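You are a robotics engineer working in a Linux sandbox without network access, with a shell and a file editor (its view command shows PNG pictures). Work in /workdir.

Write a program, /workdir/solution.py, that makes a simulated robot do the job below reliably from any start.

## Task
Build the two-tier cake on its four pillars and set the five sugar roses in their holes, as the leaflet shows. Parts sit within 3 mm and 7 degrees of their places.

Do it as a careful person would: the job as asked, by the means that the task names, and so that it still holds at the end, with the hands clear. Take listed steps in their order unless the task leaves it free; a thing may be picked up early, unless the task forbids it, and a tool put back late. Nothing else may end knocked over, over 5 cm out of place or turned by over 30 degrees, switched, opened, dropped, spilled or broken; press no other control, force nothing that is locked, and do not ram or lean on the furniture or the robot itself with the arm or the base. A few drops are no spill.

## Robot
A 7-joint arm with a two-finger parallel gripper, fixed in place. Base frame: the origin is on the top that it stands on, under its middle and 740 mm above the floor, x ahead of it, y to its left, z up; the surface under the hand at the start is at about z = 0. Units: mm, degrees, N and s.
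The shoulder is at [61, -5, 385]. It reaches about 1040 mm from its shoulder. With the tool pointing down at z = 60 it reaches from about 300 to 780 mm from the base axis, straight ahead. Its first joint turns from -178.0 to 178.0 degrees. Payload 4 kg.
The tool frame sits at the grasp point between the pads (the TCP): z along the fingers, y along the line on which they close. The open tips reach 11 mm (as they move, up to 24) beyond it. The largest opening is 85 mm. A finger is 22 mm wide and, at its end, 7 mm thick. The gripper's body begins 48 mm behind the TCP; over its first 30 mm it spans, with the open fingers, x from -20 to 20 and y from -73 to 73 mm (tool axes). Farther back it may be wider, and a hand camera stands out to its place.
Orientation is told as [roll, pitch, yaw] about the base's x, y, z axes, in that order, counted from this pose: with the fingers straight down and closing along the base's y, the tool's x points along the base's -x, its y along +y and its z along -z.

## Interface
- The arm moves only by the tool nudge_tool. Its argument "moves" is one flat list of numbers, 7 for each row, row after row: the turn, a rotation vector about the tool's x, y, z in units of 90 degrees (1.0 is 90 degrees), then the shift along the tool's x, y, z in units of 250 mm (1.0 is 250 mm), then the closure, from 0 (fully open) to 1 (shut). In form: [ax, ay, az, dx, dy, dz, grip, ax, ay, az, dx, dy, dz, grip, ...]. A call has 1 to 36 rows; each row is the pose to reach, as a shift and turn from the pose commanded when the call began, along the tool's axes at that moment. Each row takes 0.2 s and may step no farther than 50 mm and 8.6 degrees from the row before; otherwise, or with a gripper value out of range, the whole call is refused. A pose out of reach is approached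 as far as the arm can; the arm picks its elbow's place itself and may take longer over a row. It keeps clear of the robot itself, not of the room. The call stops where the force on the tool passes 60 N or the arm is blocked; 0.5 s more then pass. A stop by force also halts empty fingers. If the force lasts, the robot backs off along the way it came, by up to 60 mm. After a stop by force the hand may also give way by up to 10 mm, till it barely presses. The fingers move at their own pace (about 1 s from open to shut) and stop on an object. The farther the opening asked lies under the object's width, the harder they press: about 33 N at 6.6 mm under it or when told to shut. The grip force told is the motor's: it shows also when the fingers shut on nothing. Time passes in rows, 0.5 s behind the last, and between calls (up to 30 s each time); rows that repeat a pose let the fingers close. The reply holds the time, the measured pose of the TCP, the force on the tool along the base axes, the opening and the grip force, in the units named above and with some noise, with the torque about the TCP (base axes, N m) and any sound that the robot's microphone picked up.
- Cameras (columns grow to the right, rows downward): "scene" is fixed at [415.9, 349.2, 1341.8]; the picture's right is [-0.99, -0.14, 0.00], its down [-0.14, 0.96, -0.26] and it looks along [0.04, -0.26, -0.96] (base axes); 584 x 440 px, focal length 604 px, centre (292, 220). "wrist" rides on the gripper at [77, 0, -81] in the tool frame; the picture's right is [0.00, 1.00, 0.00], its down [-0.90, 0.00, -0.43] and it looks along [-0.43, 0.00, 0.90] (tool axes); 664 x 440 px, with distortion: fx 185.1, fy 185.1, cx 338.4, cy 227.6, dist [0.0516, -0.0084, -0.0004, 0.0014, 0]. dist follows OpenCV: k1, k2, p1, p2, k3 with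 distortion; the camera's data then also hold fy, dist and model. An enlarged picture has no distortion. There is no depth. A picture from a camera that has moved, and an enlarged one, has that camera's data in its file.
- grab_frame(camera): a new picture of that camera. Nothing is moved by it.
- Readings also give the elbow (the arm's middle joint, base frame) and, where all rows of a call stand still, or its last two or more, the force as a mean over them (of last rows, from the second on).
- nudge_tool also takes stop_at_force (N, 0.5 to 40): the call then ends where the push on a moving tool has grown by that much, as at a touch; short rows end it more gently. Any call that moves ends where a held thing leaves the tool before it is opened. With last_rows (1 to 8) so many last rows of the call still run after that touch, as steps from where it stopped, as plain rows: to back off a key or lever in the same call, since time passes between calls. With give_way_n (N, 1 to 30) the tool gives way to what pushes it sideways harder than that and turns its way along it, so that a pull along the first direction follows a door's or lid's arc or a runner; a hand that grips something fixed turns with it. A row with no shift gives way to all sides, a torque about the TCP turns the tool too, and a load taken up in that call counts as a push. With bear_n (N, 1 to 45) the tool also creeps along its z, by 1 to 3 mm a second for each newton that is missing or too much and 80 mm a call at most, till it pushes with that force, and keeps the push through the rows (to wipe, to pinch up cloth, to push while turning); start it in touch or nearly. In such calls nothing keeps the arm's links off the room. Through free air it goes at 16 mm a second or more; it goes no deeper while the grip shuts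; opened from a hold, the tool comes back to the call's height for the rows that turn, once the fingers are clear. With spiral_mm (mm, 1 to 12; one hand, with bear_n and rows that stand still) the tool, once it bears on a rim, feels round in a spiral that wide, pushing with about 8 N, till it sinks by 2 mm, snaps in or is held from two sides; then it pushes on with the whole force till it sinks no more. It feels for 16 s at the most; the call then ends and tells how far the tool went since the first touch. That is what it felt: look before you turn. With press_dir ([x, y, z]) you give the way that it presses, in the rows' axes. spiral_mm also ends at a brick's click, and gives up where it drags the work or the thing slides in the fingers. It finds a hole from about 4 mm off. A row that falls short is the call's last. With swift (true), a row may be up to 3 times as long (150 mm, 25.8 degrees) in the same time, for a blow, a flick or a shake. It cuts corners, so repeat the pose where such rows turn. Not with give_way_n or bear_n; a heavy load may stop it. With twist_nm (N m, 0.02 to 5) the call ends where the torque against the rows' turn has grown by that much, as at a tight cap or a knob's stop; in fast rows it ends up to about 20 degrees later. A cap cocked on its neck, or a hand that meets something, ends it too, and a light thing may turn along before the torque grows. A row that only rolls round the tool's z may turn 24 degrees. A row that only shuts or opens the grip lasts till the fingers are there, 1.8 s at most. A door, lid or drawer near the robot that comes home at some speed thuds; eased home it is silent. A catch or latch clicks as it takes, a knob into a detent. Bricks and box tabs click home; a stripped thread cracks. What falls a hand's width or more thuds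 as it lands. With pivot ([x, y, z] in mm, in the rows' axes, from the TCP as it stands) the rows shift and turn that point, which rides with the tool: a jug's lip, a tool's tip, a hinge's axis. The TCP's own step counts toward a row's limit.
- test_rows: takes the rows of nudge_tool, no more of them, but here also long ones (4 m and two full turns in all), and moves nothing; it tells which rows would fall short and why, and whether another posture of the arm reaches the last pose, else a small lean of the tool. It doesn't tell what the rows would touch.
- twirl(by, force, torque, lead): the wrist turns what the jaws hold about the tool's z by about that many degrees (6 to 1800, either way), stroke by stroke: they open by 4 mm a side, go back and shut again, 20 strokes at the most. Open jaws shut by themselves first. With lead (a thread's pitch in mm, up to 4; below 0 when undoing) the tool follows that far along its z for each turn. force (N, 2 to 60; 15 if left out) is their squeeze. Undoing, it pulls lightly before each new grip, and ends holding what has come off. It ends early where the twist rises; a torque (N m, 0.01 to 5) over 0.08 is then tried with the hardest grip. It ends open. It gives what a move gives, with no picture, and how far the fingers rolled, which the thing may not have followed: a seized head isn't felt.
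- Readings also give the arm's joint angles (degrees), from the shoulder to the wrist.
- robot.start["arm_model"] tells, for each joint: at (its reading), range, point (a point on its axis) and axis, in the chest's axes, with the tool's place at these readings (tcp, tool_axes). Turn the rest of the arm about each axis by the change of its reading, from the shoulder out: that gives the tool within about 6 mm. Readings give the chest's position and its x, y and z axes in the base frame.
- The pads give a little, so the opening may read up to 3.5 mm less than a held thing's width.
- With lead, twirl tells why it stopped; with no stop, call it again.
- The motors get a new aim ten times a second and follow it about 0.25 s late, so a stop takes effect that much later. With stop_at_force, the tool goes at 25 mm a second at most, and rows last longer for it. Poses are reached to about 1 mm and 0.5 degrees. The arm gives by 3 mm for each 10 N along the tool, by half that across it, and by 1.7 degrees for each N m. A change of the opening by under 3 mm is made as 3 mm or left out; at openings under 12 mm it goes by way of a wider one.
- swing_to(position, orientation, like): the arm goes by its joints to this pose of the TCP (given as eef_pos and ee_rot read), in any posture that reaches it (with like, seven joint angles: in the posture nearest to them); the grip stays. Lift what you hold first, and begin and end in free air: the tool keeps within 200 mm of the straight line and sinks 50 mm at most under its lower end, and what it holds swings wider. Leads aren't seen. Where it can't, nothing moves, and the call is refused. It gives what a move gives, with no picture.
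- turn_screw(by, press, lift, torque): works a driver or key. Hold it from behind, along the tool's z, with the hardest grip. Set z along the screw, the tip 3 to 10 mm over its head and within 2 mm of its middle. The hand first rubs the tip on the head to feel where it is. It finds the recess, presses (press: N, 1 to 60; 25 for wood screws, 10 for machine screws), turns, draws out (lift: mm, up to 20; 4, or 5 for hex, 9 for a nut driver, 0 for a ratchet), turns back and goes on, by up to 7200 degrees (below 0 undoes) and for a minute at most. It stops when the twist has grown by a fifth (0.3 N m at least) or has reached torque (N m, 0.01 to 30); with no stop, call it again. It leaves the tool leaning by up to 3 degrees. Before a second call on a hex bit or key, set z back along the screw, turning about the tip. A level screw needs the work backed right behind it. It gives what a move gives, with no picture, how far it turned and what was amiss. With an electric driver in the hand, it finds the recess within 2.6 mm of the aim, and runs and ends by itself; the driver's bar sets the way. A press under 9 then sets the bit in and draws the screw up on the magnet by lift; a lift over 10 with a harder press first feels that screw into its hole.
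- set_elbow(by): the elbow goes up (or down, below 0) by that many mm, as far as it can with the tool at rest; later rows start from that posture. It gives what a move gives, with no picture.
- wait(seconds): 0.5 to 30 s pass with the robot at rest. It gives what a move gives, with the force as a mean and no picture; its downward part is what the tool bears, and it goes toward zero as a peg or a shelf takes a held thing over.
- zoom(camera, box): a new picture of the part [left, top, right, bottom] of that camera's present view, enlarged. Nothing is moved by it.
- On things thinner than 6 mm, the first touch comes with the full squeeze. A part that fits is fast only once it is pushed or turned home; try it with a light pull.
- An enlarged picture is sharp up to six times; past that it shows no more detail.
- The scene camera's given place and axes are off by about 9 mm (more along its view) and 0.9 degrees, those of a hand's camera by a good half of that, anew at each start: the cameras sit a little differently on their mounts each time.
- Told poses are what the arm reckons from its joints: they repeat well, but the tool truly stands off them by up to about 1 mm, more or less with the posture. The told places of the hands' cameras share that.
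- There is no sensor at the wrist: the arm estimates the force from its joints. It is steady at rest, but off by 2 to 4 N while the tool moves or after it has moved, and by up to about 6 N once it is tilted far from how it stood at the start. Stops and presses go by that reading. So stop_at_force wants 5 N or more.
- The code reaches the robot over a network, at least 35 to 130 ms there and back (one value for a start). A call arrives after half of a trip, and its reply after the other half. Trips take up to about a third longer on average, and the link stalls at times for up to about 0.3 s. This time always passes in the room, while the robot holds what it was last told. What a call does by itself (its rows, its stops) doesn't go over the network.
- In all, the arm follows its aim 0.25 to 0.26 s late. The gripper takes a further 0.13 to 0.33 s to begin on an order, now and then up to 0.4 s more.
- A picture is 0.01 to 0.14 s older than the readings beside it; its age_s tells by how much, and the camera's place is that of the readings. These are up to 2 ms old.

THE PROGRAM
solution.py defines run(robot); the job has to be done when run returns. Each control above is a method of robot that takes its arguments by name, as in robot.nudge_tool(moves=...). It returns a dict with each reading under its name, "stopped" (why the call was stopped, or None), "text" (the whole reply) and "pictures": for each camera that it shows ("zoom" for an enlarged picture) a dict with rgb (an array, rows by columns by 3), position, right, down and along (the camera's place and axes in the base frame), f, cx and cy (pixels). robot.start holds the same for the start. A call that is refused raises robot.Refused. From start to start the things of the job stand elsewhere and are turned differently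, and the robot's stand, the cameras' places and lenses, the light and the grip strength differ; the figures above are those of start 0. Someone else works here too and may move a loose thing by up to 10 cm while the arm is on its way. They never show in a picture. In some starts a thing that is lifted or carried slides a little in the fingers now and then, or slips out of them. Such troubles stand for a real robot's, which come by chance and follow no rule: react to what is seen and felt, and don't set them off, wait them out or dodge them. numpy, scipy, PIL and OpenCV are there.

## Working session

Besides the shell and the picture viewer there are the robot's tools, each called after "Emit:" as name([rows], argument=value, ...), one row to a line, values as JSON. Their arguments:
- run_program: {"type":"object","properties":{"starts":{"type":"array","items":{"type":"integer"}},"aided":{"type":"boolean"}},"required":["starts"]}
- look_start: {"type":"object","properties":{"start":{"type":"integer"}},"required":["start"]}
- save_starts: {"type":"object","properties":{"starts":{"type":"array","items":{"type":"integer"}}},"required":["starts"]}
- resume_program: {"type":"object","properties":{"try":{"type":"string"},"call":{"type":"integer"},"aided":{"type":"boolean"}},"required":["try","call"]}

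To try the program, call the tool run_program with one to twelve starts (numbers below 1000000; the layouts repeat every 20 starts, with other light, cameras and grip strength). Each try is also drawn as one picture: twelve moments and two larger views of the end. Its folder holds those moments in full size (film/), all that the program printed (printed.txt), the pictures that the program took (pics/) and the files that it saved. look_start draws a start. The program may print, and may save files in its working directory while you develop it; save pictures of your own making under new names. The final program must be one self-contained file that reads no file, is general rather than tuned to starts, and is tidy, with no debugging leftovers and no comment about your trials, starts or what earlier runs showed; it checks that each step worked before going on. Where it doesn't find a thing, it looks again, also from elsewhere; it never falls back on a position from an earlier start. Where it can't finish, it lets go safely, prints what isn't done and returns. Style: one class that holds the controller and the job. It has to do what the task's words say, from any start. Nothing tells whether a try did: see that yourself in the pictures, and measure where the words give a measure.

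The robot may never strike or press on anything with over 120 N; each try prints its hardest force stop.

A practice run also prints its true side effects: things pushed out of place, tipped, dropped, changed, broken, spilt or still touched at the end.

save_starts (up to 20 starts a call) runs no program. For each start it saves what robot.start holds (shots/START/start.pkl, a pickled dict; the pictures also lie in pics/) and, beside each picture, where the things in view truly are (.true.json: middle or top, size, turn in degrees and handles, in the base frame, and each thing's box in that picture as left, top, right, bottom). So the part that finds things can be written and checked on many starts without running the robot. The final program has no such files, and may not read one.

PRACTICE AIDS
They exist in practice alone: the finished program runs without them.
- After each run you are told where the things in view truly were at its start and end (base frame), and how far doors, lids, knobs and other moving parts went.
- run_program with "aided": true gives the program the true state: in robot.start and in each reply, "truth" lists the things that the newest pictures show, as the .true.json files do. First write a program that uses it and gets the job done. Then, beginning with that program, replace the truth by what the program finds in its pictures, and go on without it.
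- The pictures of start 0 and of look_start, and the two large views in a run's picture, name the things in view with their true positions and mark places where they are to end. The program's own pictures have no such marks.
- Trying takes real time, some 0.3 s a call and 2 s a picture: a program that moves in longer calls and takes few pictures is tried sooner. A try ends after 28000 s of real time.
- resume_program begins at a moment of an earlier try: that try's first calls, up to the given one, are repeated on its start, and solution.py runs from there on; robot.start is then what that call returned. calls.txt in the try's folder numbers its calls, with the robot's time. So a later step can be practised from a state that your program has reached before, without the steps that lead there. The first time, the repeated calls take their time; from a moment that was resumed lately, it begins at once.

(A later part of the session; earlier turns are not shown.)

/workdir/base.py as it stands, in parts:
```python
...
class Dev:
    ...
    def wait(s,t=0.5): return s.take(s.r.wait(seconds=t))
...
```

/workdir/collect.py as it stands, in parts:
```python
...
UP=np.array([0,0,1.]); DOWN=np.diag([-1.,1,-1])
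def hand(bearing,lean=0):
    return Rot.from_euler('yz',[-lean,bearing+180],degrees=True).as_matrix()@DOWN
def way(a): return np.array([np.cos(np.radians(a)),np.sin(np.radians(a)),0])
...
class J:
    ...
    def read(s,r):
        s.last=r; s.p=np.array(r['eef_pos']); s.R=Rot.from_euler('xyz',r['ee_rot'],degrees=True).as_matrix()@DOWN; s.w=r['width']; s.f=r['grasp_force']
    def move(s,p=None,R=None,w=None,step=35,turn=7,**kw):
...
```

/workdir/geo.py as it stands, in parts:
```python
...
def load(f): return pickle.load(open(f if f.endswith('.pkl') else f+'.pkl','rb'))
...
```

Emit:
run_program(starts=[21,22,24,25,26,28,29,39], aided=true)

```text
start 21: the program ran to its end; ended at 370 s after 291 calls; force stops 0; side effects: none; picture: runs/025_start21/film.png
truly, at the start (base frame, mm): large iced cake middle [492.0, 53.0, 50.0], turned 177.0 degrees; cake pillar middle [657.0, 119.0, 73.0], turned 177.0 degrees; cake pillar middle [655.0, 70.0, 73.0], turned 177.0 degrees; cake pillar middle [651.0, 18.0, 73.0], turned 177.0 degrees; cake pillar middle [648.0, -31.0, 73.0], turned 177.0 degrees; pink sugar rose middle [750.0, 178.0, 39.0], turned 177.0 degrees; pink sugar rose middle [740.0, 13.0, 39.0], turned 177.0 degrees; yellow sugar rose middle [747.0, 123.0, 39.0], turned 177.0 degrees; yellow sugar rose middle [737.0, -41.0, 39.0], turned 177.0 degrees; small iced cake middle [290.0, 96.0, 74.0], turned 177.0 degrees; red sugar rose middle [744.0, 68.0, 42.0], turned 177.0 degrees; tiered cake leaflet middle [546.0, -236.0, 133.0], turned 178.0 degrees; wooden pastry board middle [494.0, 83.0, 6.0], turned 177.0 degrees; pillar holder middle [652.0, 44.0, 29.0], turned 177.0 degrees
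truly, at the end (base frame, mm): large iced cake middle [492.0, 53.0, 50.0], turned 177.0 degrees; pink sugar rose middle [430.0, 57.0, 88.0], turned 86.0 degrees; pink sugar rose middle [554.0, 50.0, 88.0], turned 86.0 degrees; yellow sugar rose middle [496.0, 115.0, 88.0], turned 178.0 degrees; yellow sugar rose middle [489.0, -9.0, 88.0], turned -3.0 degrees; small iced cake middle [493.0, 54.0, 169.0], turned 176.0 degrees; red sugar rose middle [493.0, 54.0, 203.0], turned 87.0 degrees; wooden pastry board middle [494.0, 83.0, 6.0], turned 177.0 degrees; pillar holder middle [653.0, 44.0, 29.0], turned 177.0 degrees; beech riser middle [290.0, 96.0, 28.0], turned 177.0 degrees; tiered cake leaflet middle [546.0, -236.0, 133.0], turned 178.0 degrees; rose holder middle [744.0, 68.0, 25.0], turned 176.0 degrees
tier grip 71.2 6.4
  held 70.4 3.6 [-2. -1. -9.] 0 177.0
  over 70.4 3.3 [-2. -1. -9.] 0 177.0
  loose 76.8 2.6 [  2.   0. 169.] 0 176.0
  set [  1.   1. 169.] 0 176.0 177.0

start 22: the program ran to its end; ended at 348 s after 256 calls; force stops 0; side effects: none; picture: runs/025_start22/film.png
truly, at the start (base frame, mm): large iced cake middle [450.0, 46.0, 50.0], turned 177.0 degrees; cake pillar middle [614.0, 113.0, 73.0], turned 177.0 degrees; cake pillar middle [612.0, 63.0, 73.0], turned 177.0 degrees; cake pillar middle [609.0, 11.0, 73.0], turned 177.0 degrees; cake pillar middle [606.0, -37.0, 73.0], turned 177.0 degrees; pink sugar rose middle [707.0, 173.0, 39.0], turned 177.0 degrees; pink sugar rose middle [698.0, 8.0, 39.0], turned 177.0 degrees; yellow sugar rose middle [704.0, 118.0, 39.0], turned 177.0 degrees; yellow sugar rose middle [696.0, -47.0, 39.0], turned 177.0 degrees; small iced cake middle [247.0, 86.0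, 74.0], turned 177.0 degrees; red sugar rose middle [701.0, 63.0, 42.0], turned 177.0 degrees
truly, at the end (base frame, mm): large iced cake middle [450.0, 46.0, 50.0], turned 177.0 degrees; cake pillar middle [425.0, 73.0, 92.0], turned 42.0 degrees; cake pillar middle [423.0, 22.0, 92.0], turned 132.0 degrees; cake pillar middle [477.0, 70.0, 92.0], turned 131.0 degrees; cake pillar middle [474.0, 19.0, 92.0], turned 42.0 degrees; pink sugar rose middle [388.0, 49.0, 88.0], turned 88.0 degrees; pink sugar rose middle [512.0, 43.0, 88.0], turned 87.0 degrees; yellow sugar rose middle [453.0, 108.0, 88.0], turned 176.0 degrees; yellow sugar rose middle [447.0, -16.0, 88.0], turned -3.0 degrees; small iced cake middle [248.0, 90.0, 74.0], turned 175.0 degrees; red sugar rose middle [701.0, 63.0, 42.0], turned 177.0 degrees; wooden pastry board middle [451.0, 76.0, 6.0], turned 177.0 degrees; pillar holder middle [611.0, 38.0, 29.0], turned 176.0 degrees; beech riser middle [247.0, 86.0, 28.0], turned 177.0 degrees; rose holder middle [701.0, 63.0, 25.0], turned 177.0 degrees; tiered cake leaflet middle [501.0, -243.0, 133.0], turned 175.0 degrees
p1 w 17.1 33.1 rel [-1.  0. 27.] [-1. -0. 26.] [-0.  0. 27.] 2
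r0 w 26.4 33.4 rel [-0. -1. 25.] [-1. -0. 25.] [-0.  0. 25.] 3
  STOP 203.9 stopped in row 6: the force on the tool changed by as much as was asked; the commanded pose now lies on the row's line, as far along as the tool got [389.6  50.  127.6] [388.  49. 115.] 26.4 33.1 [-0.6, -2.9, 3.5]
tier grip 71.6 7.6
  STOP 341.7 stopped in row 7: the held thing left the tool; the commanded pose is now the measured one [246.5  86.  139.8] [247.  86. 205.] 79.0 0.0 [0.4, -0.4, 0.0]
  held 69.1 0.0 [  2.   4. -66.] 0 175.0
  over 69.1 0.1 [-202.   44. -131.] 0 175.0
LOST tier {'name': 'small iced cake', 'centre': [248.0, 90.0, 74.0], 'size': [124.0, 124.0, 60.0], 'yaw': 175.0, 'tilt': 0, 'foot_top_z': [44.0, 104.0]}

start 24: the program ran to its end; ended at 385 s after 291 calls; force stops 0; side effects: none; picture: runs/025_start24/film.png
truly, at the start (base frame, mm): large iced cake middle [510.0, 16.0, 50.0], turned 180.0 degrees; cake pillar middle [656.0, 1.0, 73.0], turned 176.0 degrees; cake pillar middle [654.0, -48.0, 73.0], turned 176.0 degrees; cake pillar middle [649.0, -100.0, 73.0], turned 176.0 degrees; cake pillar middle [645.0, -148.0, 73.0], turned 176.0 degrees; pink sugar rose middle [750.0, 60.0, 39.0], turned 176.0 degrees; pink sugar rose middle [738.0, -105.0, 39.0], turned 176.0 degrees; yellow sugar rose middle [746.0, 5.0, 39.0], turned 176.0 degrees; yellow sugar rose middle [734.0, -160.0, 39.0], turned 176.0 degrees; small iced cake middle [289.0, -17.0, 74.0], turned 176.0 degrees; red sugar rose middle [742.0, -50.0, 42.0], turned 176.0 degrees; tiered cake leaflet middle [550.0, -332.0, 133.0], turned 180.0 degrees
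truly, at the end (base frame, mm): large iced cake middle [510.0, 16.0, 50.0], turned 180.0 degrees; cake pillar middle [484.0, 41.0, 92.0], turned 44.0 degrees; pink sugar rose middle [448.0, 16.0, 88.0], turned 90.0 degrees; pink sugar rose middle [571.0, 16.0, 88.0], turned 90.0 degrees; yellow sugar rose middle [510.0, 77.0, 88.0], turned -180.0 degrees; yellow sugar rose middle [510.0, -46.0, 88.0], turned 0.0 degrees; small iced cake middle [509.0, 16.0, 169.0], turned -180.0 degrees; red sugar rose middle [509.0, 16.0, 203.0], turned 86.0 degrees; wooden pastry board middle [493.0, -32.0, 6.0], turned 176.0 degrees; pillar holder middle [651.0, -74.0, 29.0], turned 176.0 degrees; beech riser middle [289.0, -17.0, 28.0], turned 176.0 degrees; rose holder middle [742.0, -50.0, 25.0], turned 176.0 degrees; tiered cake leaflet middle [550.0, -332.0, 133.0], turned 180.0 degrees
tier grip 70.9 6.4
  held 69.9 4.1 [ -0.   0. -10.] 0 176.0
  over 69.9 4.0 [ -1.   1. -10.] 0 -180.0
  loose 76.8 1.6 [ -1.   0. 172.] 3 -179.0
  set [ -1.   0. 169.] 0 -180.0 180.0

start 25: the program ran to its end; ended at 374 s after 291 calls; force stops 0; side effects: none; picture: runs/025_start25/film.png
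truly, at the start (base frame, mm): large iced cake middle [444.0, -46.0, 50.0], turned -178.0 degrees; cake pillar middle [601.0, 35.0, 73.0], turned -178.0 degrees; cake pillar middle [604.0, -14.0, 73.0], turned -178.0 degrees; cake pillar middle [606.0, -67.0, 73.0], turned -178.0 degrees; cake pillar middle [607.0, -115.0, 73.0], turned -178.0 degrees; pink sugar rose middle [689.0, 103.0, 39.0], turned -178.0 degrees; pink sugar rose middle [695.0, -62.0, 39.0], turned -178.0 degrees; yellow sugar rose middle [691.0, 48.0, 39.0], turned -178.0 degrees; small iced cake middle [238.0, -23.0, 74.0], turned -178.0 degrees; red sugar rose middle [693.0, -7.0, 42.0], turned -178.0 degrees; tiered cake leaflet middle [341.0, -330.0, 133.0], turned -177.0 degrees; wooden pastry board middle [443.0, -16.0, 6.0], turned -178.0 degrees
truly, at the end (base frame, mm): large iced cake middle [444.0, -46.0, 50.0], turned -178.0 degrees; cake pillar middle [418.0, -22.0, 92.0], turned 25.0 degrees; cake pillar middle [420.0, -72.0, 92.0], turned 129.0 degrees; cake pillar middle [469.0, -21.0, 92.0], turned 137.0 degrees; pink sugar rose middle [383.0, -49.0, 88.0], turned 90.0 degrees; pink sugar rose middle [506.0, -45.0, 88.0], turned 92.0 degrees; yellow sugar rose middle [442.0, 15.0, 88.0], turned -179.0 degrees; yellow sugar rose middle [447.0, -108.0, 88.0], turned 2.0 degrees; small iced cake middle [444.0, -46.0, 169.0], turned -178.0 degrees; red sugar rose middle [444.0, -46.0, 203.0], turned 92.0 degrees; wooden pastry board middle [443.0, -16.0, 6.0], turned -178.0 degrees; pillar holder middle [604.0, -40.0, 29.0], turned -178.0 degrees; beech riser middle [238.0, -23.0, 28.0], turned -178.0 degrees; tiered cake leaflet middle [341.0, -330.0, 133.0], turned -177.0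 degrees; rose holder middle [693.0, -7.0, 25.0], turned -178.0 degrees
truly, parts that move: door lever turns from 0 (shut) to 40 (open) degrees: -0 at the start, -0 to -0 on the way, -0 at the end
tier grip 72.7 7.9
  held 70.3 3.8 [ -1.   0. -10.] 0 -179.0
  over 70.3 3.0 [ -0.  -0. -10.] 0 -178.0
  loose 77.3 1.3 [  0.   0. 169.] 0 -178.0
  set [  0.   0. 169.] 0 -178.0 -178.0

start 26: the program ran to its end; ended at 369 s after 291 calls; force stops 0; side effects: none; picture: runs/025_start26/film.png
truly, at the start (base frame, mm): large iced cake middle [426.0, -27.0, 50.0], turned 101.0 degrees; cake pillar middle [603.0, 85.0, 73.0], turned 178.0 degrees; cake pillar middle [602.0, 36.0, 73.0], turned 178.0 degrees; cake pillar middle [600.0, -16.0, 73.0], turned 178.0 degrees; cake pillar middle [598.0, -65.0, 73.0], turned 178.0 degrees; pink sugar rose middle [695.0, 147.0, 39.0], turned 178.0 degrees; pink sugar rose middle [689.0, -18.0, 39.0], turned 178.0 degrees; yellow sugar rose middle [693.0, 92.0, 39.0], turned 178.0 degrees; yellow sugar rose middle [687.0, -73.0, 39.0], turned 178.0 degrees; small iced cake middle [237.0, 53.0, 74.0], turned 178.0 degrees; red sugar rose middle [691.0, 37.0, 42.0], turned 178.0 degrees; tiered cake leaflet middle [556.0, -299.0, 133.0], turned -176.0 degrees; pillar holder middle [600.0, 10.0, 29.0], turned 178.0 degrees
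truly, at the end (base frame, mm): large iced cake middle [426.0, -27.0, 50.0], turned 101.0 degrees; pink sugar rose middle [365.0, -39.0, 88.0], turned 101.0 degrees; pink sugar rose middle [487.0, -15.0, 88.0], turned 101.0 degrees; yellow sugar rose middle [414.0, 34.0, 88.0], turned -169.0 degrees; yellow sugar rose middle [438.0, -88.0, 88.0], turned 10.0 degrees; small iced cake middle [425.0, -27.0, 169.0], turned -170.0 degrees; red sugar rose middle [426.0, -26.0, 203.0], turned 89.0 degrees; wooden pastry board middle [441.0, 46.0, 6.0], turned 178.0 degrees; pillar holder middle [600.0, 10.0, 29.0], turned 178.0 degrees; beech riser middle [237.0, 53.0, 28.0], turned 178.0 degrees; tiered cake leaflet middle [556.0, -299.0, 133.0], turned -176.0 degrees; rose holder middle [691.0, 37.0, 25.0], turned 178.0 degrees
tier grip 71.5 6.7
  held 70.5 3.1 [-1. -1. -9.] 0 177.0
  over 70.5 3.7 [ -1.  -1. -10.] 1 -169.0
  loose 76.8 0.9 [ -2.  -1. 169.] 0 -170.0
  set [ -1.   0. 169.] 0 -170.0 101.0

start 28: the program ran to its end; ended at 394 s after 291 calls; force stops 0; side effects: none; picture: runs/025_start28/film.png
truly, at the start (base frame, mm): large iced cake middle [446.0, 27.0, 50.0], turned 180.0 degrees; cake pillar middle [607.0, 101.0, 73.0], turned 180.0 degrees; cake pillar middle [608.0, 52.0, 73.0], turned 180.0 degrees; cake pillar middle [607.0, 0.0, 73.0], turned 180.0 degrees; cake pillar middle [606.0, -49.0, 73.0], turned 180.0 degrees; pink sugar rose middle [697.0, 165.0, 39.0], turned 180.0 degrees; pink sugar rose middle [696.0, 0.0, 39.0], turned 180.0 degrees; yellow sugar rose middle [697.0, 110.0, 39.0], turned 180.0 degrees; yellow sugar rose middle [696.0, -55.0, 39.0], turned 180.0 degrees; small iced cake middle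 [241.0, 58.0, 74.0], turned 180.0 degrees; red sugar rose middle [696.0, 55.0, 42.0], turned 180.0 degrees; wooden pastry board middle [446.0, 57.0, 6.0], turned 180.0 degrees; pillar holder middle [606.0, 26.0, 29.0], turned 180.0 degrees; rose holder middle [696.0, 55.0, 25.0], turned 180.0 degrees; beech riser middle [241.0, 58.0, 28.0], turned 180.0 degrees
truly, at the end (base frame, mm): large iced cake middle [448.0, 27.0, 50.0], turned 179.0 degrees; cake pillar middle [474.0, 52.0, 92.0], turned 127.0 degrees; cake pillar middle [473.0, 2.0, 92.0], turned 43.0 degrees; pink sugar rose middle [509.0, 26.0, 88.0], turned 88.0 degrees; yellow sugar rose middle [448.0, 89.0, 88.0], turned 179.0 degrees; yellow sugar rose middle [447.0, -34.0, 88.0], turned -1.0 degrees; small iced cake middle [448.0, 27.0, 169.0], turned 178.0 degrees; red sugar rose middle [449.0, 27.0, 203.0], turned 91.0 degrees; wooden pastry board middle [446.0, 57.0, 6.0], turned 180.0 degrees; pillar holder middle [607.0, 25.0, 29.0], turned 179.0 degrees; tiered cake leaflet middle [386.0, -235.0, 133.0], turned 177.0 degrees; beech riser middle [241.0, 58.0, 28.0], turned 180.0 degrees; rose holder middle [697.0, 55.0, 25.0], turned 180.0 degrees
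tier grip 72.9 8.5
  held 71.0 3.0 [-1. -0. -9.] 0 179.0
  over 71.0 3.9 [-1. -1. -9.] 0 180.0
  loose 76.6 2.0 [  2.   0. 169.] 0 178.0
  set [  2.   0. 169.] 0 178.0 180.0

start 29: the program ran to its end; ended at 366 s after 291 calls; force stops 0; side effects: none; picture: runs/025_start29/film.png
truly, at the start (base frame, mm): large iced cake middle [489.0, 43.0, 50.0], turned 178.0 degrees; cake pillar middle [652.0, 111.0, 73.0], turned 178.0 degrees; cake pillar middle [651.0, 62.0, 73.0], turned 178.0 degrees; cake pillar middle [648.0, 10.0, 73.0], turned 178.0 degrees; cake pillar middle [646.0, -39.0, 73.0], turned 178.0 degrees; pink sugar rose middle [745.0, 172.0, 39.0], turned 178.0 degrees; pink sugar rose middle [738.0, 7.0, 39.0], turned 178.0 degrees; yellow sugar rose middle [742.0, 117.0, 39.0], turned 178.0 degrees; yellow sugar rose middle [735.0, -48.0, 39.0], turned 178.0 degrees; small iced cake middle [285.0, 81.0, 74.0], turned 178.0 degrees; red sugar rose middle [740.0, 62.0, 42.0], turned 178.0 degrees; wooden pastry board middle [490.0, 73.0, 6.0], turned 178.0 degrees; pillar holder middle [649.0, 36.0, 29.0], turned 178.0 degrees
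truly, at the end (base frame, mm): large iced cake middle [488.0, 44.0, 50.0], turned 178.0 degrees; pink sugar rose middle [549.0, 42.0, 88.0], turned 87.0 degrees; yellow sugar rose middle [491.0, 105.0, 88.0], turned 177.0 degrees; yellow sugar rose middle [485.0, -18.0, 88.0], turned -1.0 degrees; small iced cake middle [488.0, 44.0, 169.0], turned 176.0 degrees; red sugar rose middle [488.0, 43.0, 203.0], turned 88.0 degrees; wooden pastry board middle [490.0, 73.0, 6.0], turned 178.0 degrees; pillar holder middle [650.0, 36.0, 29.0], turned 178.0 degrees; beech riser middle [285.0, 81.0, 28.0], turned 178.0 degrees; tiered cake leaflet middle [446.0, -243.0, 133.0], turned -177.0 degrees; rose holder middle [740.0, 62.0, 25.0], turned 178.0 degrees
p2 w 17.3 31.3 rel [-0. -0. 25.] [-1. -1. 26.] [-1. -0. 25.] 2
tier grip 71.6 7.3
  held 70.4 3.6 [ -0.   0. -10.] 0 177.0
  over 70.4 3.8 [-1.  0. -9.] 0 178.0
  loose 76.9 1.2 [ -2.   0. 171.] 2 176.0
  set [ -1.   1. 169.] 0 176.0 178.0

start 39: the program ran to its end; ended at 316 s after 256 calls; force stops 0; side effects: none; picture: runs/025_start39/film.png
truly, at the start (base frame, mm): large iced cake middle [368.0, 303.0, 50.0], turned -130.0 degrees; cake pillar middle [414.0, 473.0, 73.0], turned -130.0 degrees; cake pillar middle [452.0, 443.0, 73.0], turned -130.0 degrees; cake pillar middle [492.0, 409.0, 73.0], turned -130.0 degrees; cake pillar middle [529.0, 376.0, 73.0], turned -130.0 degrees; pink sugar rose middle [423.0, 584.0, 39.0], turned -130.0 degrees; pink sugar rose middle [549.0, 477.0, 39.0], turned -130.0 degrees; yellow sugar rose middle [465.0, 549.0, 39.0], turned -130.0 degrees; yellow sugar rose middle [591.0, 442.0, 39.0], turned -130.0 degrees; small iced cake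 middle [212.0, 166.0, 74.0], turned -130.0 degrees; red sugar rose middle [507.0, 513.0, 42.0], turned -130.0 degrees; wooden pastry board middle [345.0, 322.0, 6.0], turned -130.0 degrees; pillar holder middle [471.0, 425.0, 29.0], turned -130.0 degrees; rose holder middle [507.0, 513.0, 25.0], turned -130.0 degrees
truly, at the end (base frame, mm): large iced cake middle [368.0, 303.0, 50.0], turned -130.0 degrees; cake pillar middle [332.0, 300.0, 92.0], turned 95.0 degrees; cake pillar middle [371.0, 267.0, 92.0], turned -175.0 degrees; cake pillar middle [365.0, 338.0, 92.0], turned -175.0 degrees; cake pillar middle [403.0, 306.0, 92.0], turned 95.0 degrees; pink sugar rose middle [328.0, 256.0, 88.0], turned 140.0 degrees; pink sugar rose middle [408.0, 351.0, 88.0], turned 140.0 degrees; yellow sugar rose middle [320.0, 344.0, 88.0], turned -130.0 degrees; yellow sugar rose middle [415.0, 262.0, 88.0], turned 50.0 degrees; small iced cake middle [210.0, 166.0, 74.0], turned -129.0 degrees; red sugar rose middle [506.0, 513.0, 42.0], turned -130.0 degrees; wooden pastry board middle [345.0, 322.0, 6.0], turned -130.0 degrees; pillar holder middle [472.0, 426.0, 29.0], turned -130.0 degrees; beech riser middle [212.0, 166.0, 28.0], turned -130.0 degrees; tiered cake leaflet middle [604.0, 137.0, 133.0], turned -132.0 degrees; rose holder middle [506.0, 513.0, 25.0], turned -130.0 degrees
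p2 w 17.1 29.2 rel [-0. -0. 26.] [-1.  0. 26.] [-1. -0. 26.] 2
r3 w 26.4 29.9 rel [ 0. -0. 25.] [-1.  0. 25.] [-3. -0. 25.] 0
  STOP 307.9 stopped in row 7: the force on the tool changed by as much as was asked; the commanded pose now lies on the row's line, as far along as the tool got [212.  165.9 115.8] [212. 166.  82.] 85.2 0.0 [0.2, -0.6, 0.4]
tier grip 69.9 4.3
  STOP 310.6 stopped in row 3: the held thing left the tool; the commanded pose is now the measured one [211.2 166.  143.7] [212. 166. 205.] 68.7 0.0 [0.5, 0.0, -1.5]
  held 68.7 0.0 [ -1.   0. -70.] 0 -129.0
  over 68.7 0.1 [-158. -137. -131.] 0 -129.0
LOST tier {'name': 'small iced cake', 'centre': [210.0, 166.0, 74.0], 'size': [124.0, 124.0, 60.0], 'yaw': -129.0, 'tilt': 0, 'foot_top_z': [44.0, 104.0]}
```

```bash
cd /workdir; cat > mp.py <<'E'
import sys,glob,pickle,cv2,numpy as np
out,nc,sc=sys.argv[1],int(sys.argv[2]),float(sys.argv[3]); fs=sys.argv[4:]
ims=[]
for f in fs:
    d=pickle.load(open(f,'rb')); im=np.ascontiguousarray((d['pic']['rgb'] if 'pic' in d else d['rgb'])[...,::-1]); im=cv2.resize(im,None,fx=sc,fy=sc,interpolation=cv2.INTER_AREA if sc<1 else cv2.INTER_CUBIC)
    cv2.putText(im,f.split('start')[-1][:-4],(4,14),0,0.5,(0,255,0),1); ims.append(im)
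h=max(i.shape[0] for i in ims); w=max(i.shape[1] for i in ims)
ims=[cv2.copyMakeBorder(i,0,h-i.shape[0],0,w-i.shape[1],0) for i in ims]
while len(ims)%nc: ims.append(ims[0]*0)
cv2.imwrite(out,np.vstack([np.hstack(ims[k:k+nc]) for k in range(0,len(ims),nc)]))
E
python3 mp.py tmp/a.png 3 0.95 runs/013_*/02_*.pkl runs/025_*/02_*.pkl
```

```text
(no output)
```

View /workdir/tmp/a.png

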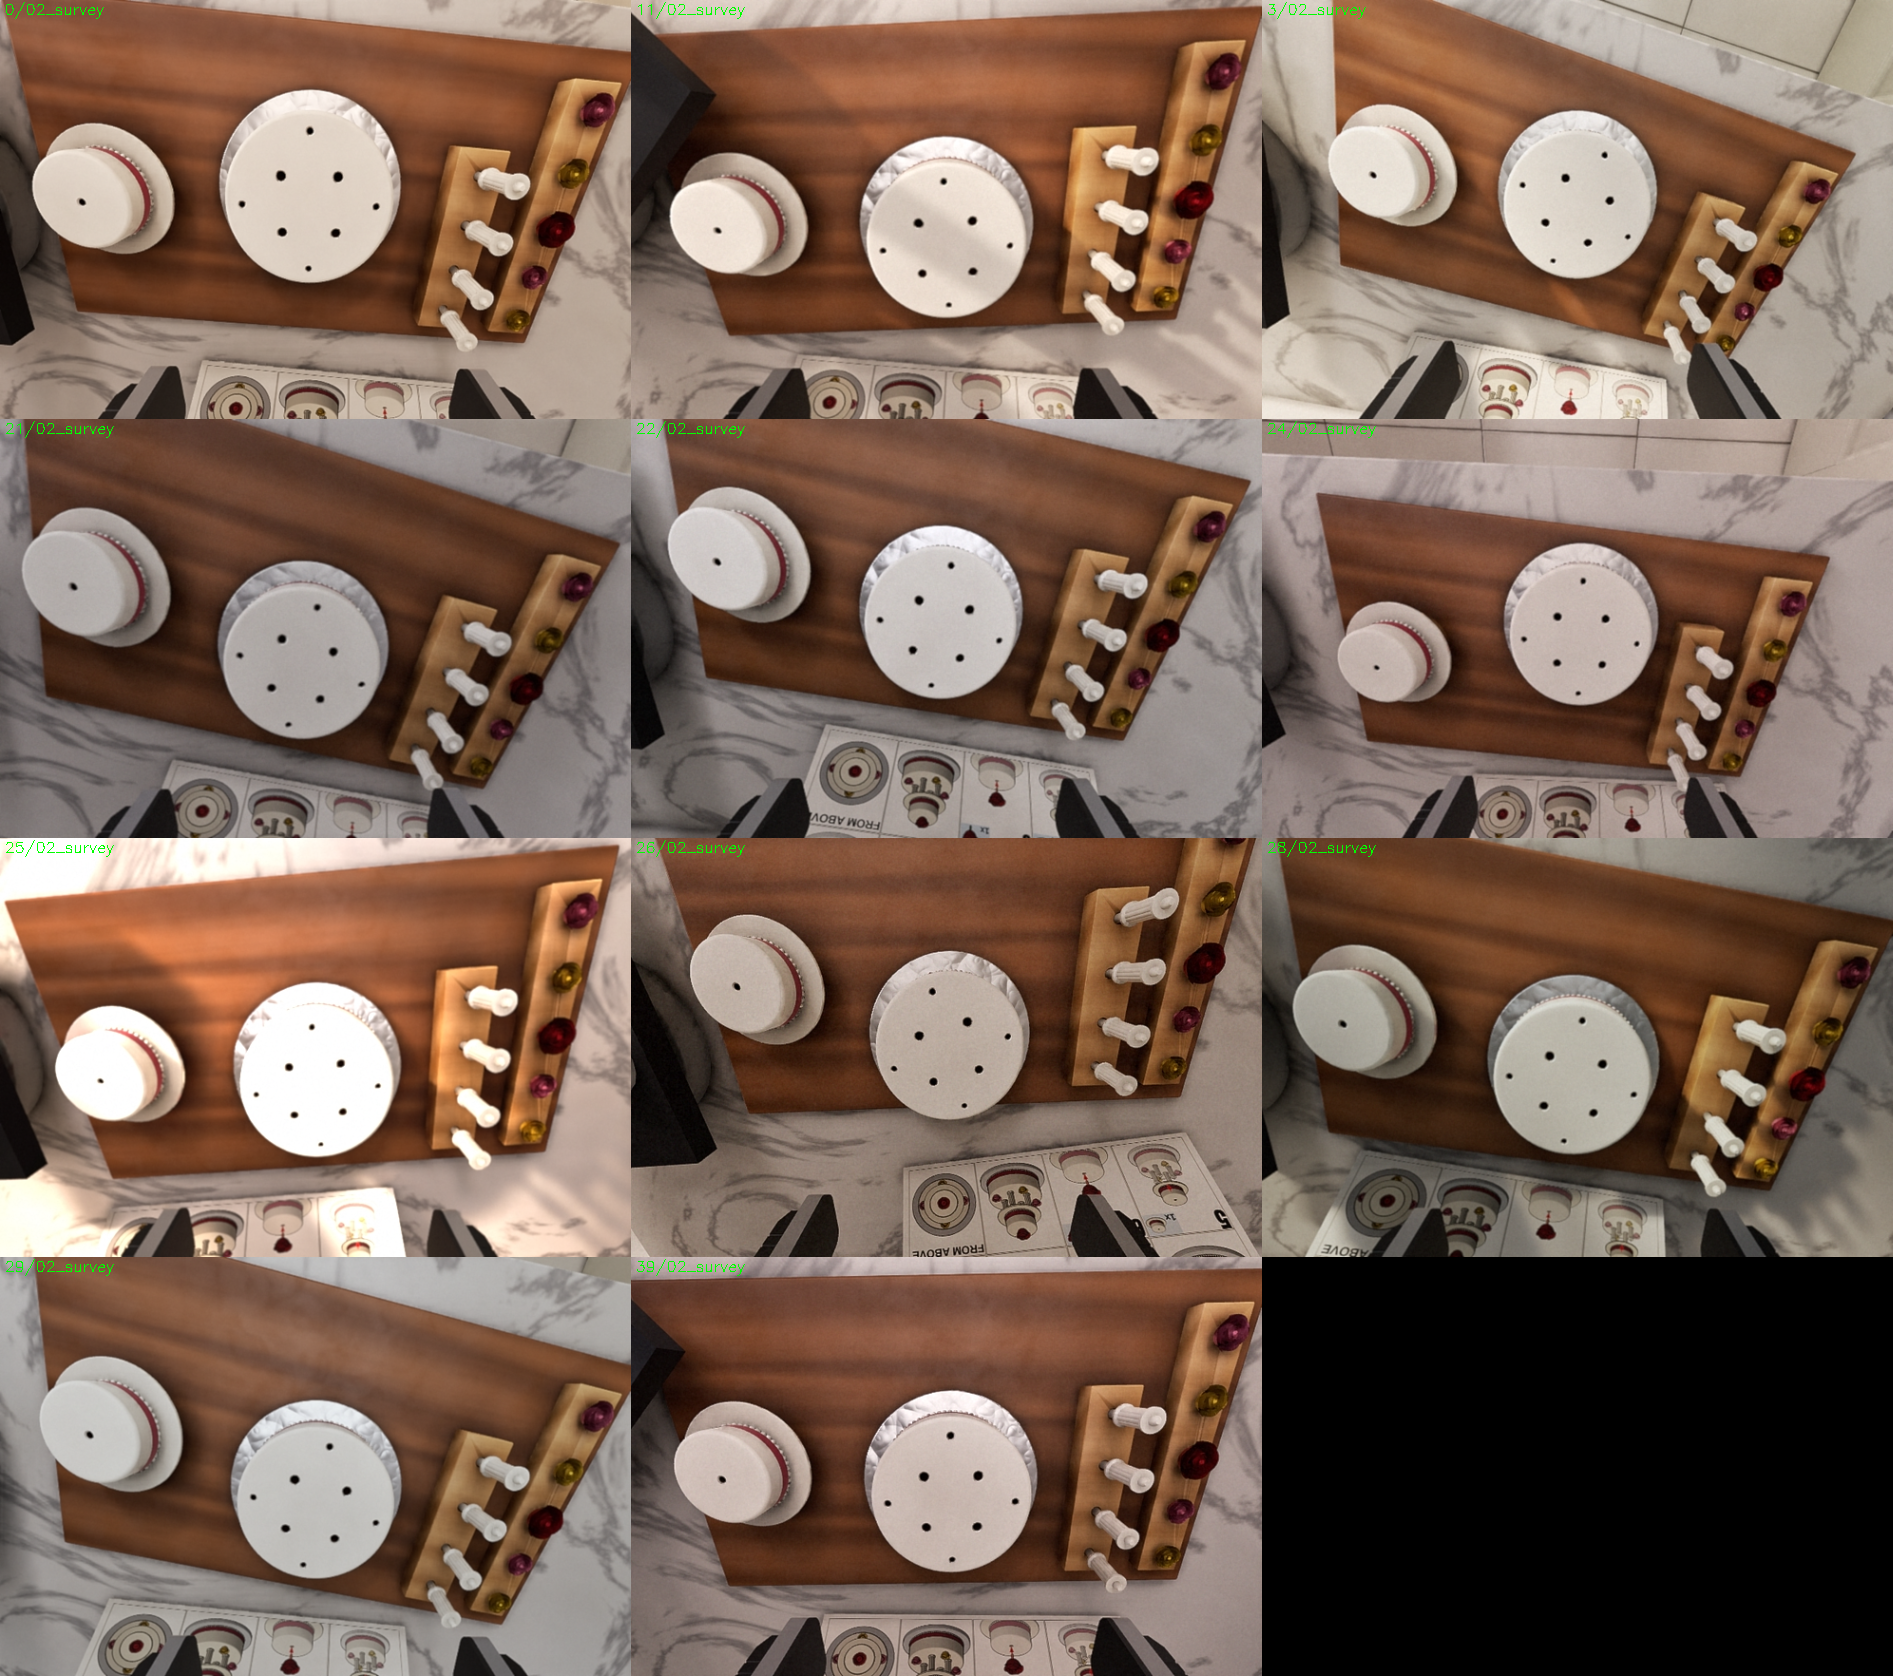

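```bash
cd /workdir; python3 mp.py tmp/a.png 3 0.9 runs/025_start25/{19,20,21,22,23,24}_*.pkl runs/025_start28/{37,38,39,40,41,42}_*.pkl
```

```text
(no output)
```

View /workdir/tmp/a.png

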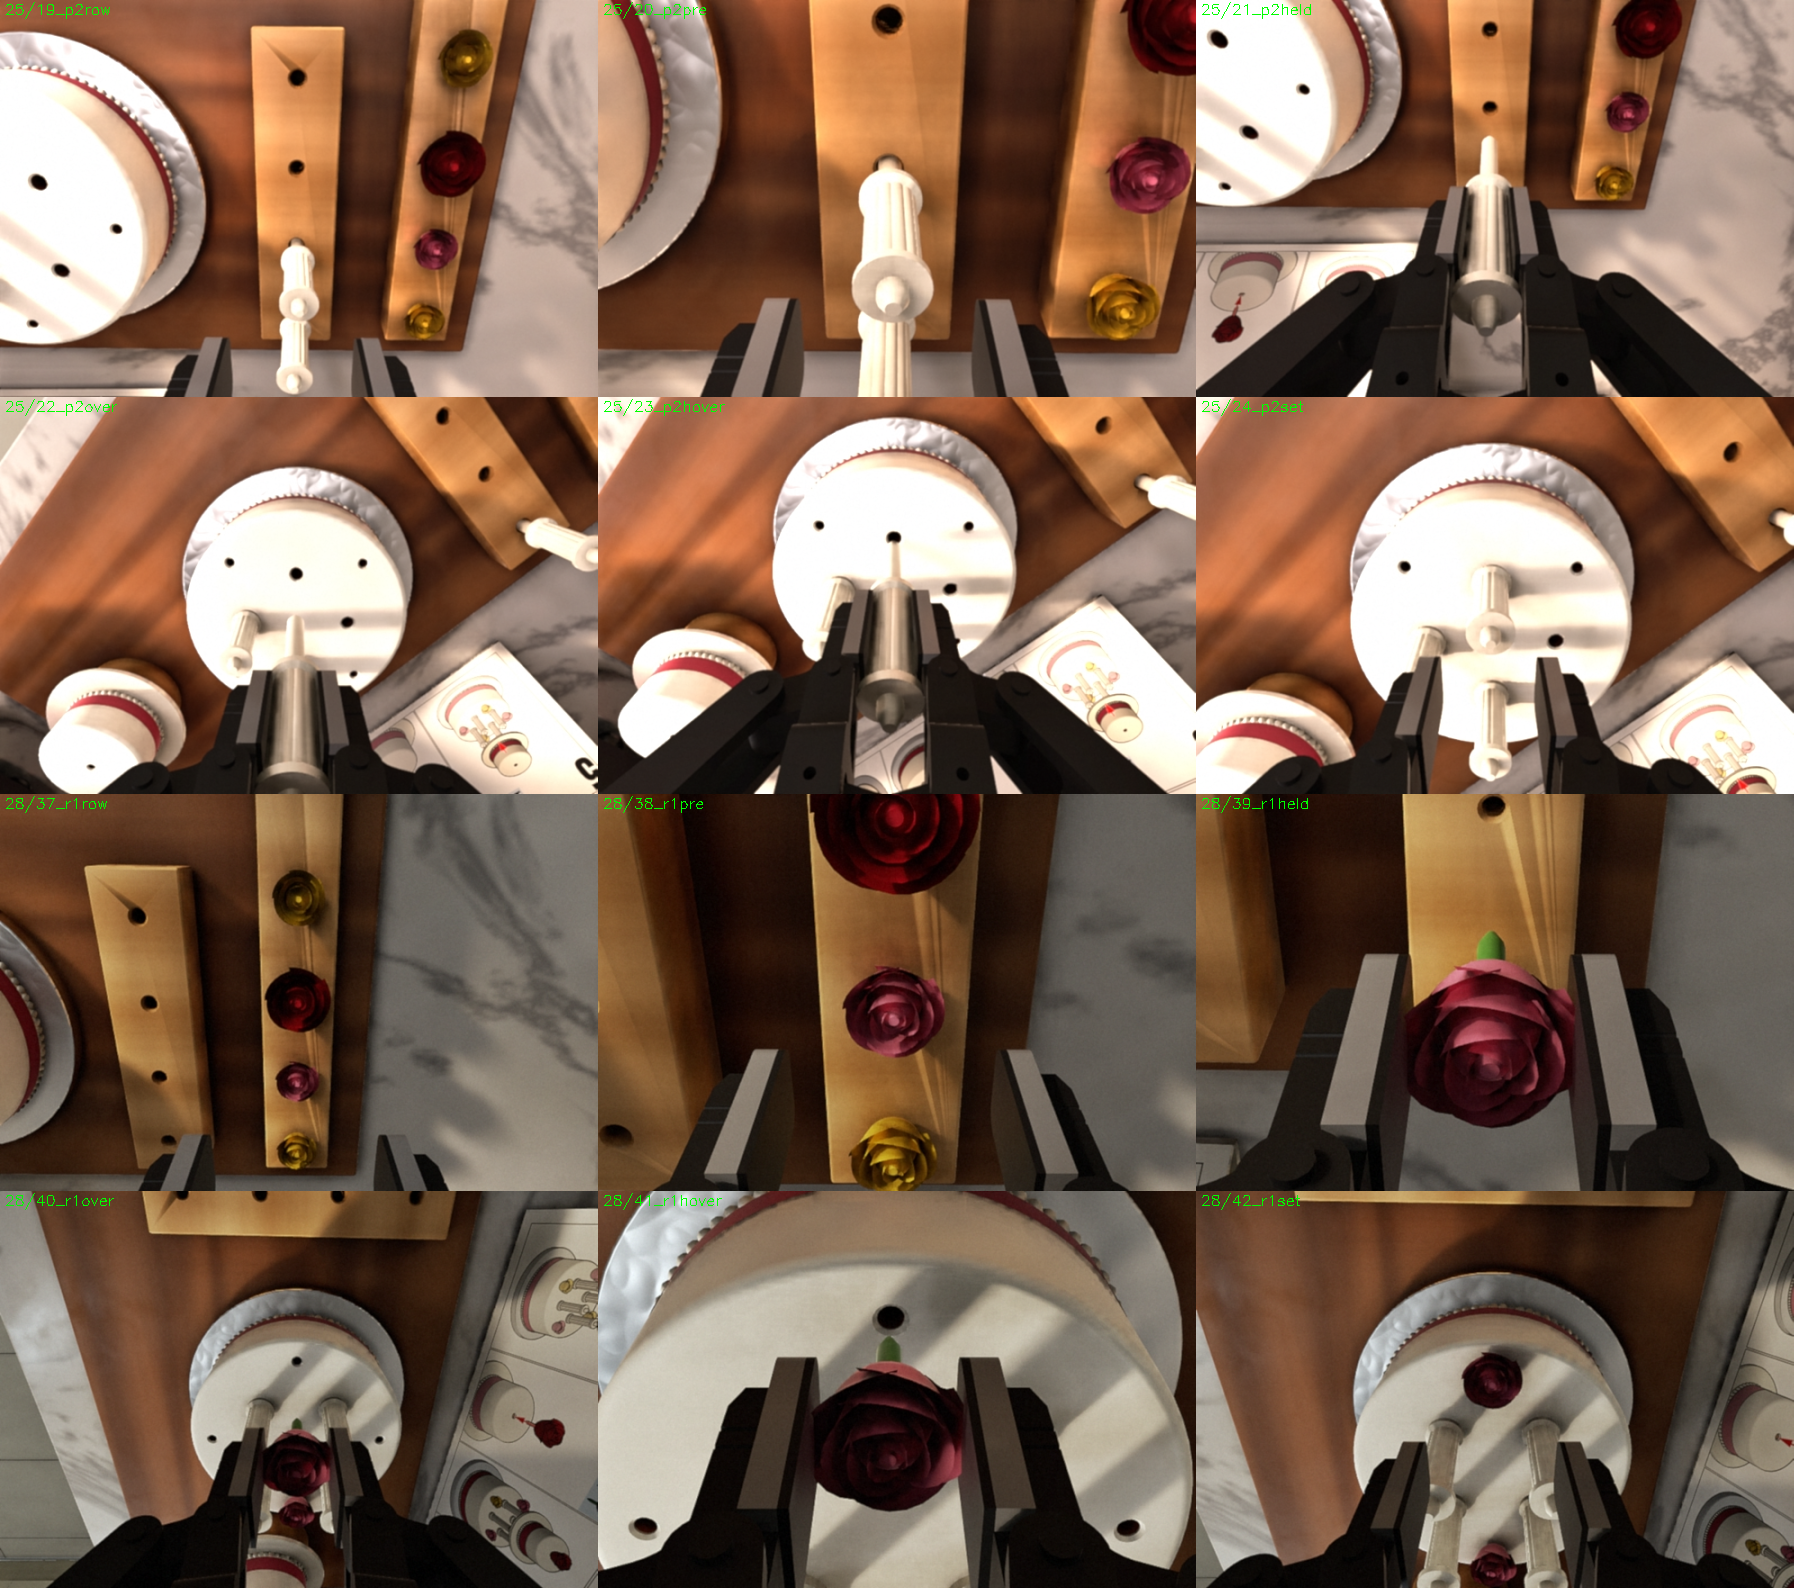

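```bash
cd /workdir; cat > e8.py <<'E'
import os
V=[(0,1.5,0),(1.5,-1,2),(-1.5,1,-2),(0,-2.2,0),(2,2,0),(-2,-1,3)]
class X(J):
    def __init__(s,robot):
        s.r=robot; s.read(robot.wait(seconds=0.5)); s.aim=(s.p,s.R); s.errs=[]; s.grip=0
    def tr(s,tag):
        t=s.r.grab_frame(camera='wrist')['truth']; c=[x for x in t if 'small' in x['name']][0]
        print(tag,s.w,s.f,'|',c['centre'],c['yaw'],c['tilt'])
        return np.array(c['centre'])
    def run(s):
        i=max(int(d[:3]) for d in os.listdir('/workdir/runs'))-26
        df,de,da=V[i]; print(i,V[i])
        S=np.array([224.2,30,0]); R=hand(46,22); s.move(S+UP*135,R); s.move(S+UP*82,R,step=4); s.move(w=69); s.move(S+UP*195,R,step=10)
        R=hand(50+da,22); L=np.array([421.8,44,0])+df*way(50)+de*way(140)
        s.move(L+UP*195,R,step=15); c=s.tr('over'); off=s.p-c; off[:2]*=0.5
        s.move(L+UP*177+off,R,step=4); s.tr('low')
        s.move(w=76); s.tr('open')
        s.move(w=85.2)
        s.move(s.aim[0]+UP*50,step=4); s.tr('up')
def run(robot): X(robot).run()
E
(grep -v '^def run' collect.py; cat e8.py) > solution.py
```

```text
(no output)
```

Emit:
resume_program(try="013_start0", call=248, aided=true)

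```text
start 0: the program ran to its end; ended at 341 s after 14 calls; force stops 0; side effects: none; picture: runs/026_start0/film.png
truly, at the start (base frame, mm): large iced cake middle [422.0, 44.0, 50.0], turned 95.0 degrees; cake pillar middle [588.0, 82.0, 73.0], turned -179.0 degrees; cake pillar middle [590.0, 33.0, 73.0], turned -179.0 degrees; cake pillar middle [591.0, -19.0, 73.0], turned -179.0 degrees; cake pillar middle [591.0, -68.0, 73.0], turned -179.0 degrees; pink sugar rose middle [677.0, 149.0, 39.0], turned -179.0 degrees; pink sugar rose middle [680.0, -16.0, 39.0], turned -179.0 degrees; yellow sugar rose middle [678.0, 94.0, 39.0], turned -179.0 degrees; yellow sugar rose middle [681.0, -71.0, 39.0], turned -179.0 degrees; small iced cake middle [224.0, 30.0, 74.0], turned -179.0 degrees; red sugar rose middle [679.0, 39.0, 42.0], turned -179.0 degrees; tiered cake leaflet middle [499.0, -300.0, 133.0], turned 179.0 degrees; pillar holder middle [589.0, 7.0, 29.0], turned -179.0 degrees; wooden pastry board middle [429.0, 34.0, 6.0], turned -179.0 degrees; rose holder middle [679.0, 39.0, 25.0], turned -179.0 degrees
truly, at the end (base frame, mm): large iced cake middle [422.0, 44.0, 50.0], turned 95.0 degrees; cake pillar middle [394.0, 67.0, 92.0], turned 50.0 degrees; cake pillar middle [398.0, 16.0, 92.0], turned 140.0 degrees; cake pillar middle [445.0, 72.0, 92.0], turned 140.0 degrees; cake pillar middle [449.0, 21.0, 92.0], turned 50.0 degrees; pink sugar rose middle [360.0, 39.0, 88.0], turned 95.0 degrees; pink sugar rose middle [484.0, 49.0, 88.0], turned 95.0 degrees; yellow sugar rose middle [416.0, 105.0, 88.0], turned -175.0 degrees; yellow sugar rose middle [427.0, -17.0, 88.0], turned 5.0 degrees; small iced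 cake middle [219.0, 34.0, 74.0], turned -178.0 degrees; red sugar rose middle [679.0, 39.0, 42.0], turned -179.0 degrees; pillar holder middle [590.0, 7.0, 29.0], turned -179.0 degrees; wooden pastry board middle [429.0, 34.0, 6.0], turned -179.0 degrees; rose holder middle [679.0, 39.0, 25.0], turned -179.0 degrees; tiered cake leaflet middle [499.0, -300.0, 133.0], turned 179.0 degrees; beech riser middle [224.0, 30.0, 28.0], turned -179.0 degrees
0 (0, 1.5, 0)
  STOP 323.6 stopped in row 7: the held thing left the tool; the commanded pose is now the measured one [224.   29.1 141.2] [224.  30. 195.] 69.1 0.0 [-0.2, -0.5, 0.5]
over 69.1 0.0 | [219.0, 34.0, 74.0] -178.0 0
low 69.1 0.0 | [219.0, 34.0, 74.0] -178.0 0
open 76.1 0.1 | [219.0, 34.0, 74.0] -178.0 0
up 85.2 0.0 | [219.0, 34.0, 74.0] -178.0 0
```

Emit:
resume_program(try="013_start0", call=248, aided=true)

```text
start 0: the program ran to its end; ended at 341 s after 14 calls; force stops 0; side effects: none; picture: runs/027_start0/film.png
truly, at the start (base frame, mm): large iced cake middle [422.0, 44.0, 50.0], turned 95.0 degrees; cake pillar middle [588.0, 82.0, 73.0], turned -179.0 degrees; cake pillar middle [590.0, 33.0, 73.0], turned -179.0 degrees; cake pillar middle [591.0, -19.0, 73.0], turned -179.0 degrees; cake pillar middle [591.0, -68.0, 73.0], turned -179.0 degrees; pink sugar rose middle [677.0, 149.0, 39.0], turned -179.0 degrees; pink sugar rose middle [680.0, -16.0, 39.0], turned -179.0 degrees; yellow sugar rose middle [678.0, 94.0, 39.0], turned -179.0 degrees; yellow sugar rose middle [681.0, -71.0, 39.0], turned -179.0 degrees; small iced cake middle [224.0, 30.0, 74.0], turned -179.0 degrees; red sugar rose middle [679.0, 39.0, 42.0], turned -179.0 degrees; tiered cake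 leaflet middle [499.0, -300.0, 133.0], turned 179.0 degrees; pillar holder middle [589.0, 7.0, 29.0], turned -179.0 degrees; wooden pastry board middle [429.0, 34.0, 6.0], turned -179.0 degrees; rose holder middle [679.0, 39.0, 25.0], turned -179.0 degrees
truly, at the end (base frame, mm): large iced cake middle [422.0, 44.0, 50.0], turned 95.0 degrees; cake pillar middle [394.0, 67.0, 92.0], turned 50.0 degrees; cake pillar middle [398.0, 16.0, 92.0], turned 140.0 degrees; cake pillar middle [445.0, 72.0, 92.0], turned 140.0 degrees; cake pillar middle [449.0, 21.0, 92.0], turned 50.0 degrees; pink sugar rose middle [360.0, 39.0, 88.0], turned 95.0 degrees; pink sugar rose middle [484.0, 49.0, 88.0], turned 95.0 degrees; yellow sugar rose middle [416.0, 105.0, 88.0], turned -175.0 degrees; yellow sugar rose middle [427.0, -17.0, 88.0], turned 5.0 degrees; small iced cake middle [230.0, 39.0, 74.0], turned -178.0 degrees; red sugar rose middle [679.0, 39.0, 42.0], turned -179.0 degrees; pillar holder middle [590.0, 7.0, 29.0], turned -179.0 degrees; wooden pastry board middle [429.0, 34.0, 6.0], turned -179.0 degrees; rose holder middle [679.0, 39.0, 25.0], turned -179.0 degrees; tiered cake leaflet middle [499.0, -300.0, 133.0], turned 179.0 degrees; beech riser middle [224.0, 30.0, 28.0], turned -179.0 degrees
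1 (1.5, -1, 2)
  STOP 323.6 stopped in row 6: the held thing left the tool; the commanded pose is now the measured one [223.6  29.3 136.9] [224.  30. 195.] 73.2 1.7 [-0.6, -1.2, 0.7]
over 69.1 0.1 | [230.0, 39.0, 74.0] -178.0 0
low 69.1 0.1 | [230.0, 39.0, 74.0] -178.0 0
open 76.1 0.2 | [230.0, 39.0, 74.0] -178.0 0
up 85.2 0.1 | [230.0, 39.0, 74.0] -178.0 0
```

Emit:
resume_program(try="013_start0", call=248, aided=true)

```text
start 0: the program ran to its end; ended at 341 s after 14 calls; force stops 0; side effects: none; picture: runs/028_start0/film.png
truly, at the start (base frame, mm): large iced cake middle [422.0, 44.0, 50.0], turned 95.0 degrees; cake pillar middle [588.0, 82.0, 73.0], turned -179.0 degrees; cake pillar middle [590.0, 33.0, 73.0], turned -179.0 degrees; cake pillar middle [591.0, -19.0, 73.0], turned -179.0 degrees; cake pillar middle [591.0, -68.0, 73.0], turned -179.0 degrees; pink sugar rose middle [677.0, 149.0, 39.0], turned -179.0 degrees; pink sugar rose middle [680.0, -16.0, 39.0], turned -179.0 degrees; yellow sugar rose middle [678.0, 94.0, 39.0], turned -179.0 degrees; yellow sugar rose middle [681.0, -71.0, 39.0], turned -179.0 degrees; small iced cake middle [224.0, 30.0, 74.0], turned -179.0 degrees; red sugar rose middle [679.0, 39.0, 42.0], turned -179.0 degrees; tiered cake leaflet middle [499.0, -300.0, 133.0], turned 179.0 degrees; pillar holder middle [589.0, 7.0, 29.0], turned -179.0 degrees; wooden pastry board middle [429.0, 34.0, 6.0], turned -179.0 degrees; rose holder middle [679.0, 39.0, 25.0], turned -179.0 degrees
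truly, at the end (base frame, mm): large iced cake middle [422.0, 44.0, 50.0], turned 95.0 degrees; cake pillar middle [394.0, 67.0, 92.0], turned 50.0 degrees; cake pillar middle [398.0, 16.0, 92.0], turned 140.0 degrees; cake pillar middle [445.0, 72.0, 92.0], turned 140.0 degrees; cake pillar middle [449.0, 21.0, 92.0], turned 50.0 degrees; pink sugar rose middle [360.0, 39.0, 88.0], turned 95.0 degrees; pink sugar rose middle [484.0, 49.0, 88.0], turned 95.0 degrees; yellow sugar rose middle [416.0, 105.0, 88.0], turned -175.0 degrees; yellow sugar rose middle [427.0, -17.0, 88.0], turned 5.0 degrees; small iced cake middle [224.0, 30.0, 74.0], turned -179.0 degrees; red sugar rose middle [679.0, 39.0, 42.0], turned -179.0 degrees; pillar holder middle [590.0, 7.0, 29.0], turned -179.0 degrees; wooden pastry board middle [429.0, 34.0, 6.0], turned -179.0 degrees; rose holder middle [679.0, 39.0, 25.0], turned -179.0 degrees; tiered cake leaflet middle [499.0, -300.0, 133.0], turned 179.0 degrees; beech riser middle [224.0, 30.0, 28.0], turned -179.0 degrees
2 (-1.5, 1, -2)
  STOP 323.7 stopped in row 7: the held thing left the tool; the commanded pose is now the measured one [224.8  29.7 141. ] [224.  30. 195.] 69.1 0.0 [0.4, -1.5, 1.5]
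over 69.1 0.1 | [224.0, 30.0, 74.0] -179.0 0
low 69.1 0.1 | [224.0, 30.0, 74.0] -179.0 0
open 76.1 0.1 | [224.0, 30.0, 74.0] -179.0 0
up 85.2 0.1 | [224.0, 30.0, 74.0] -179.0 0
```

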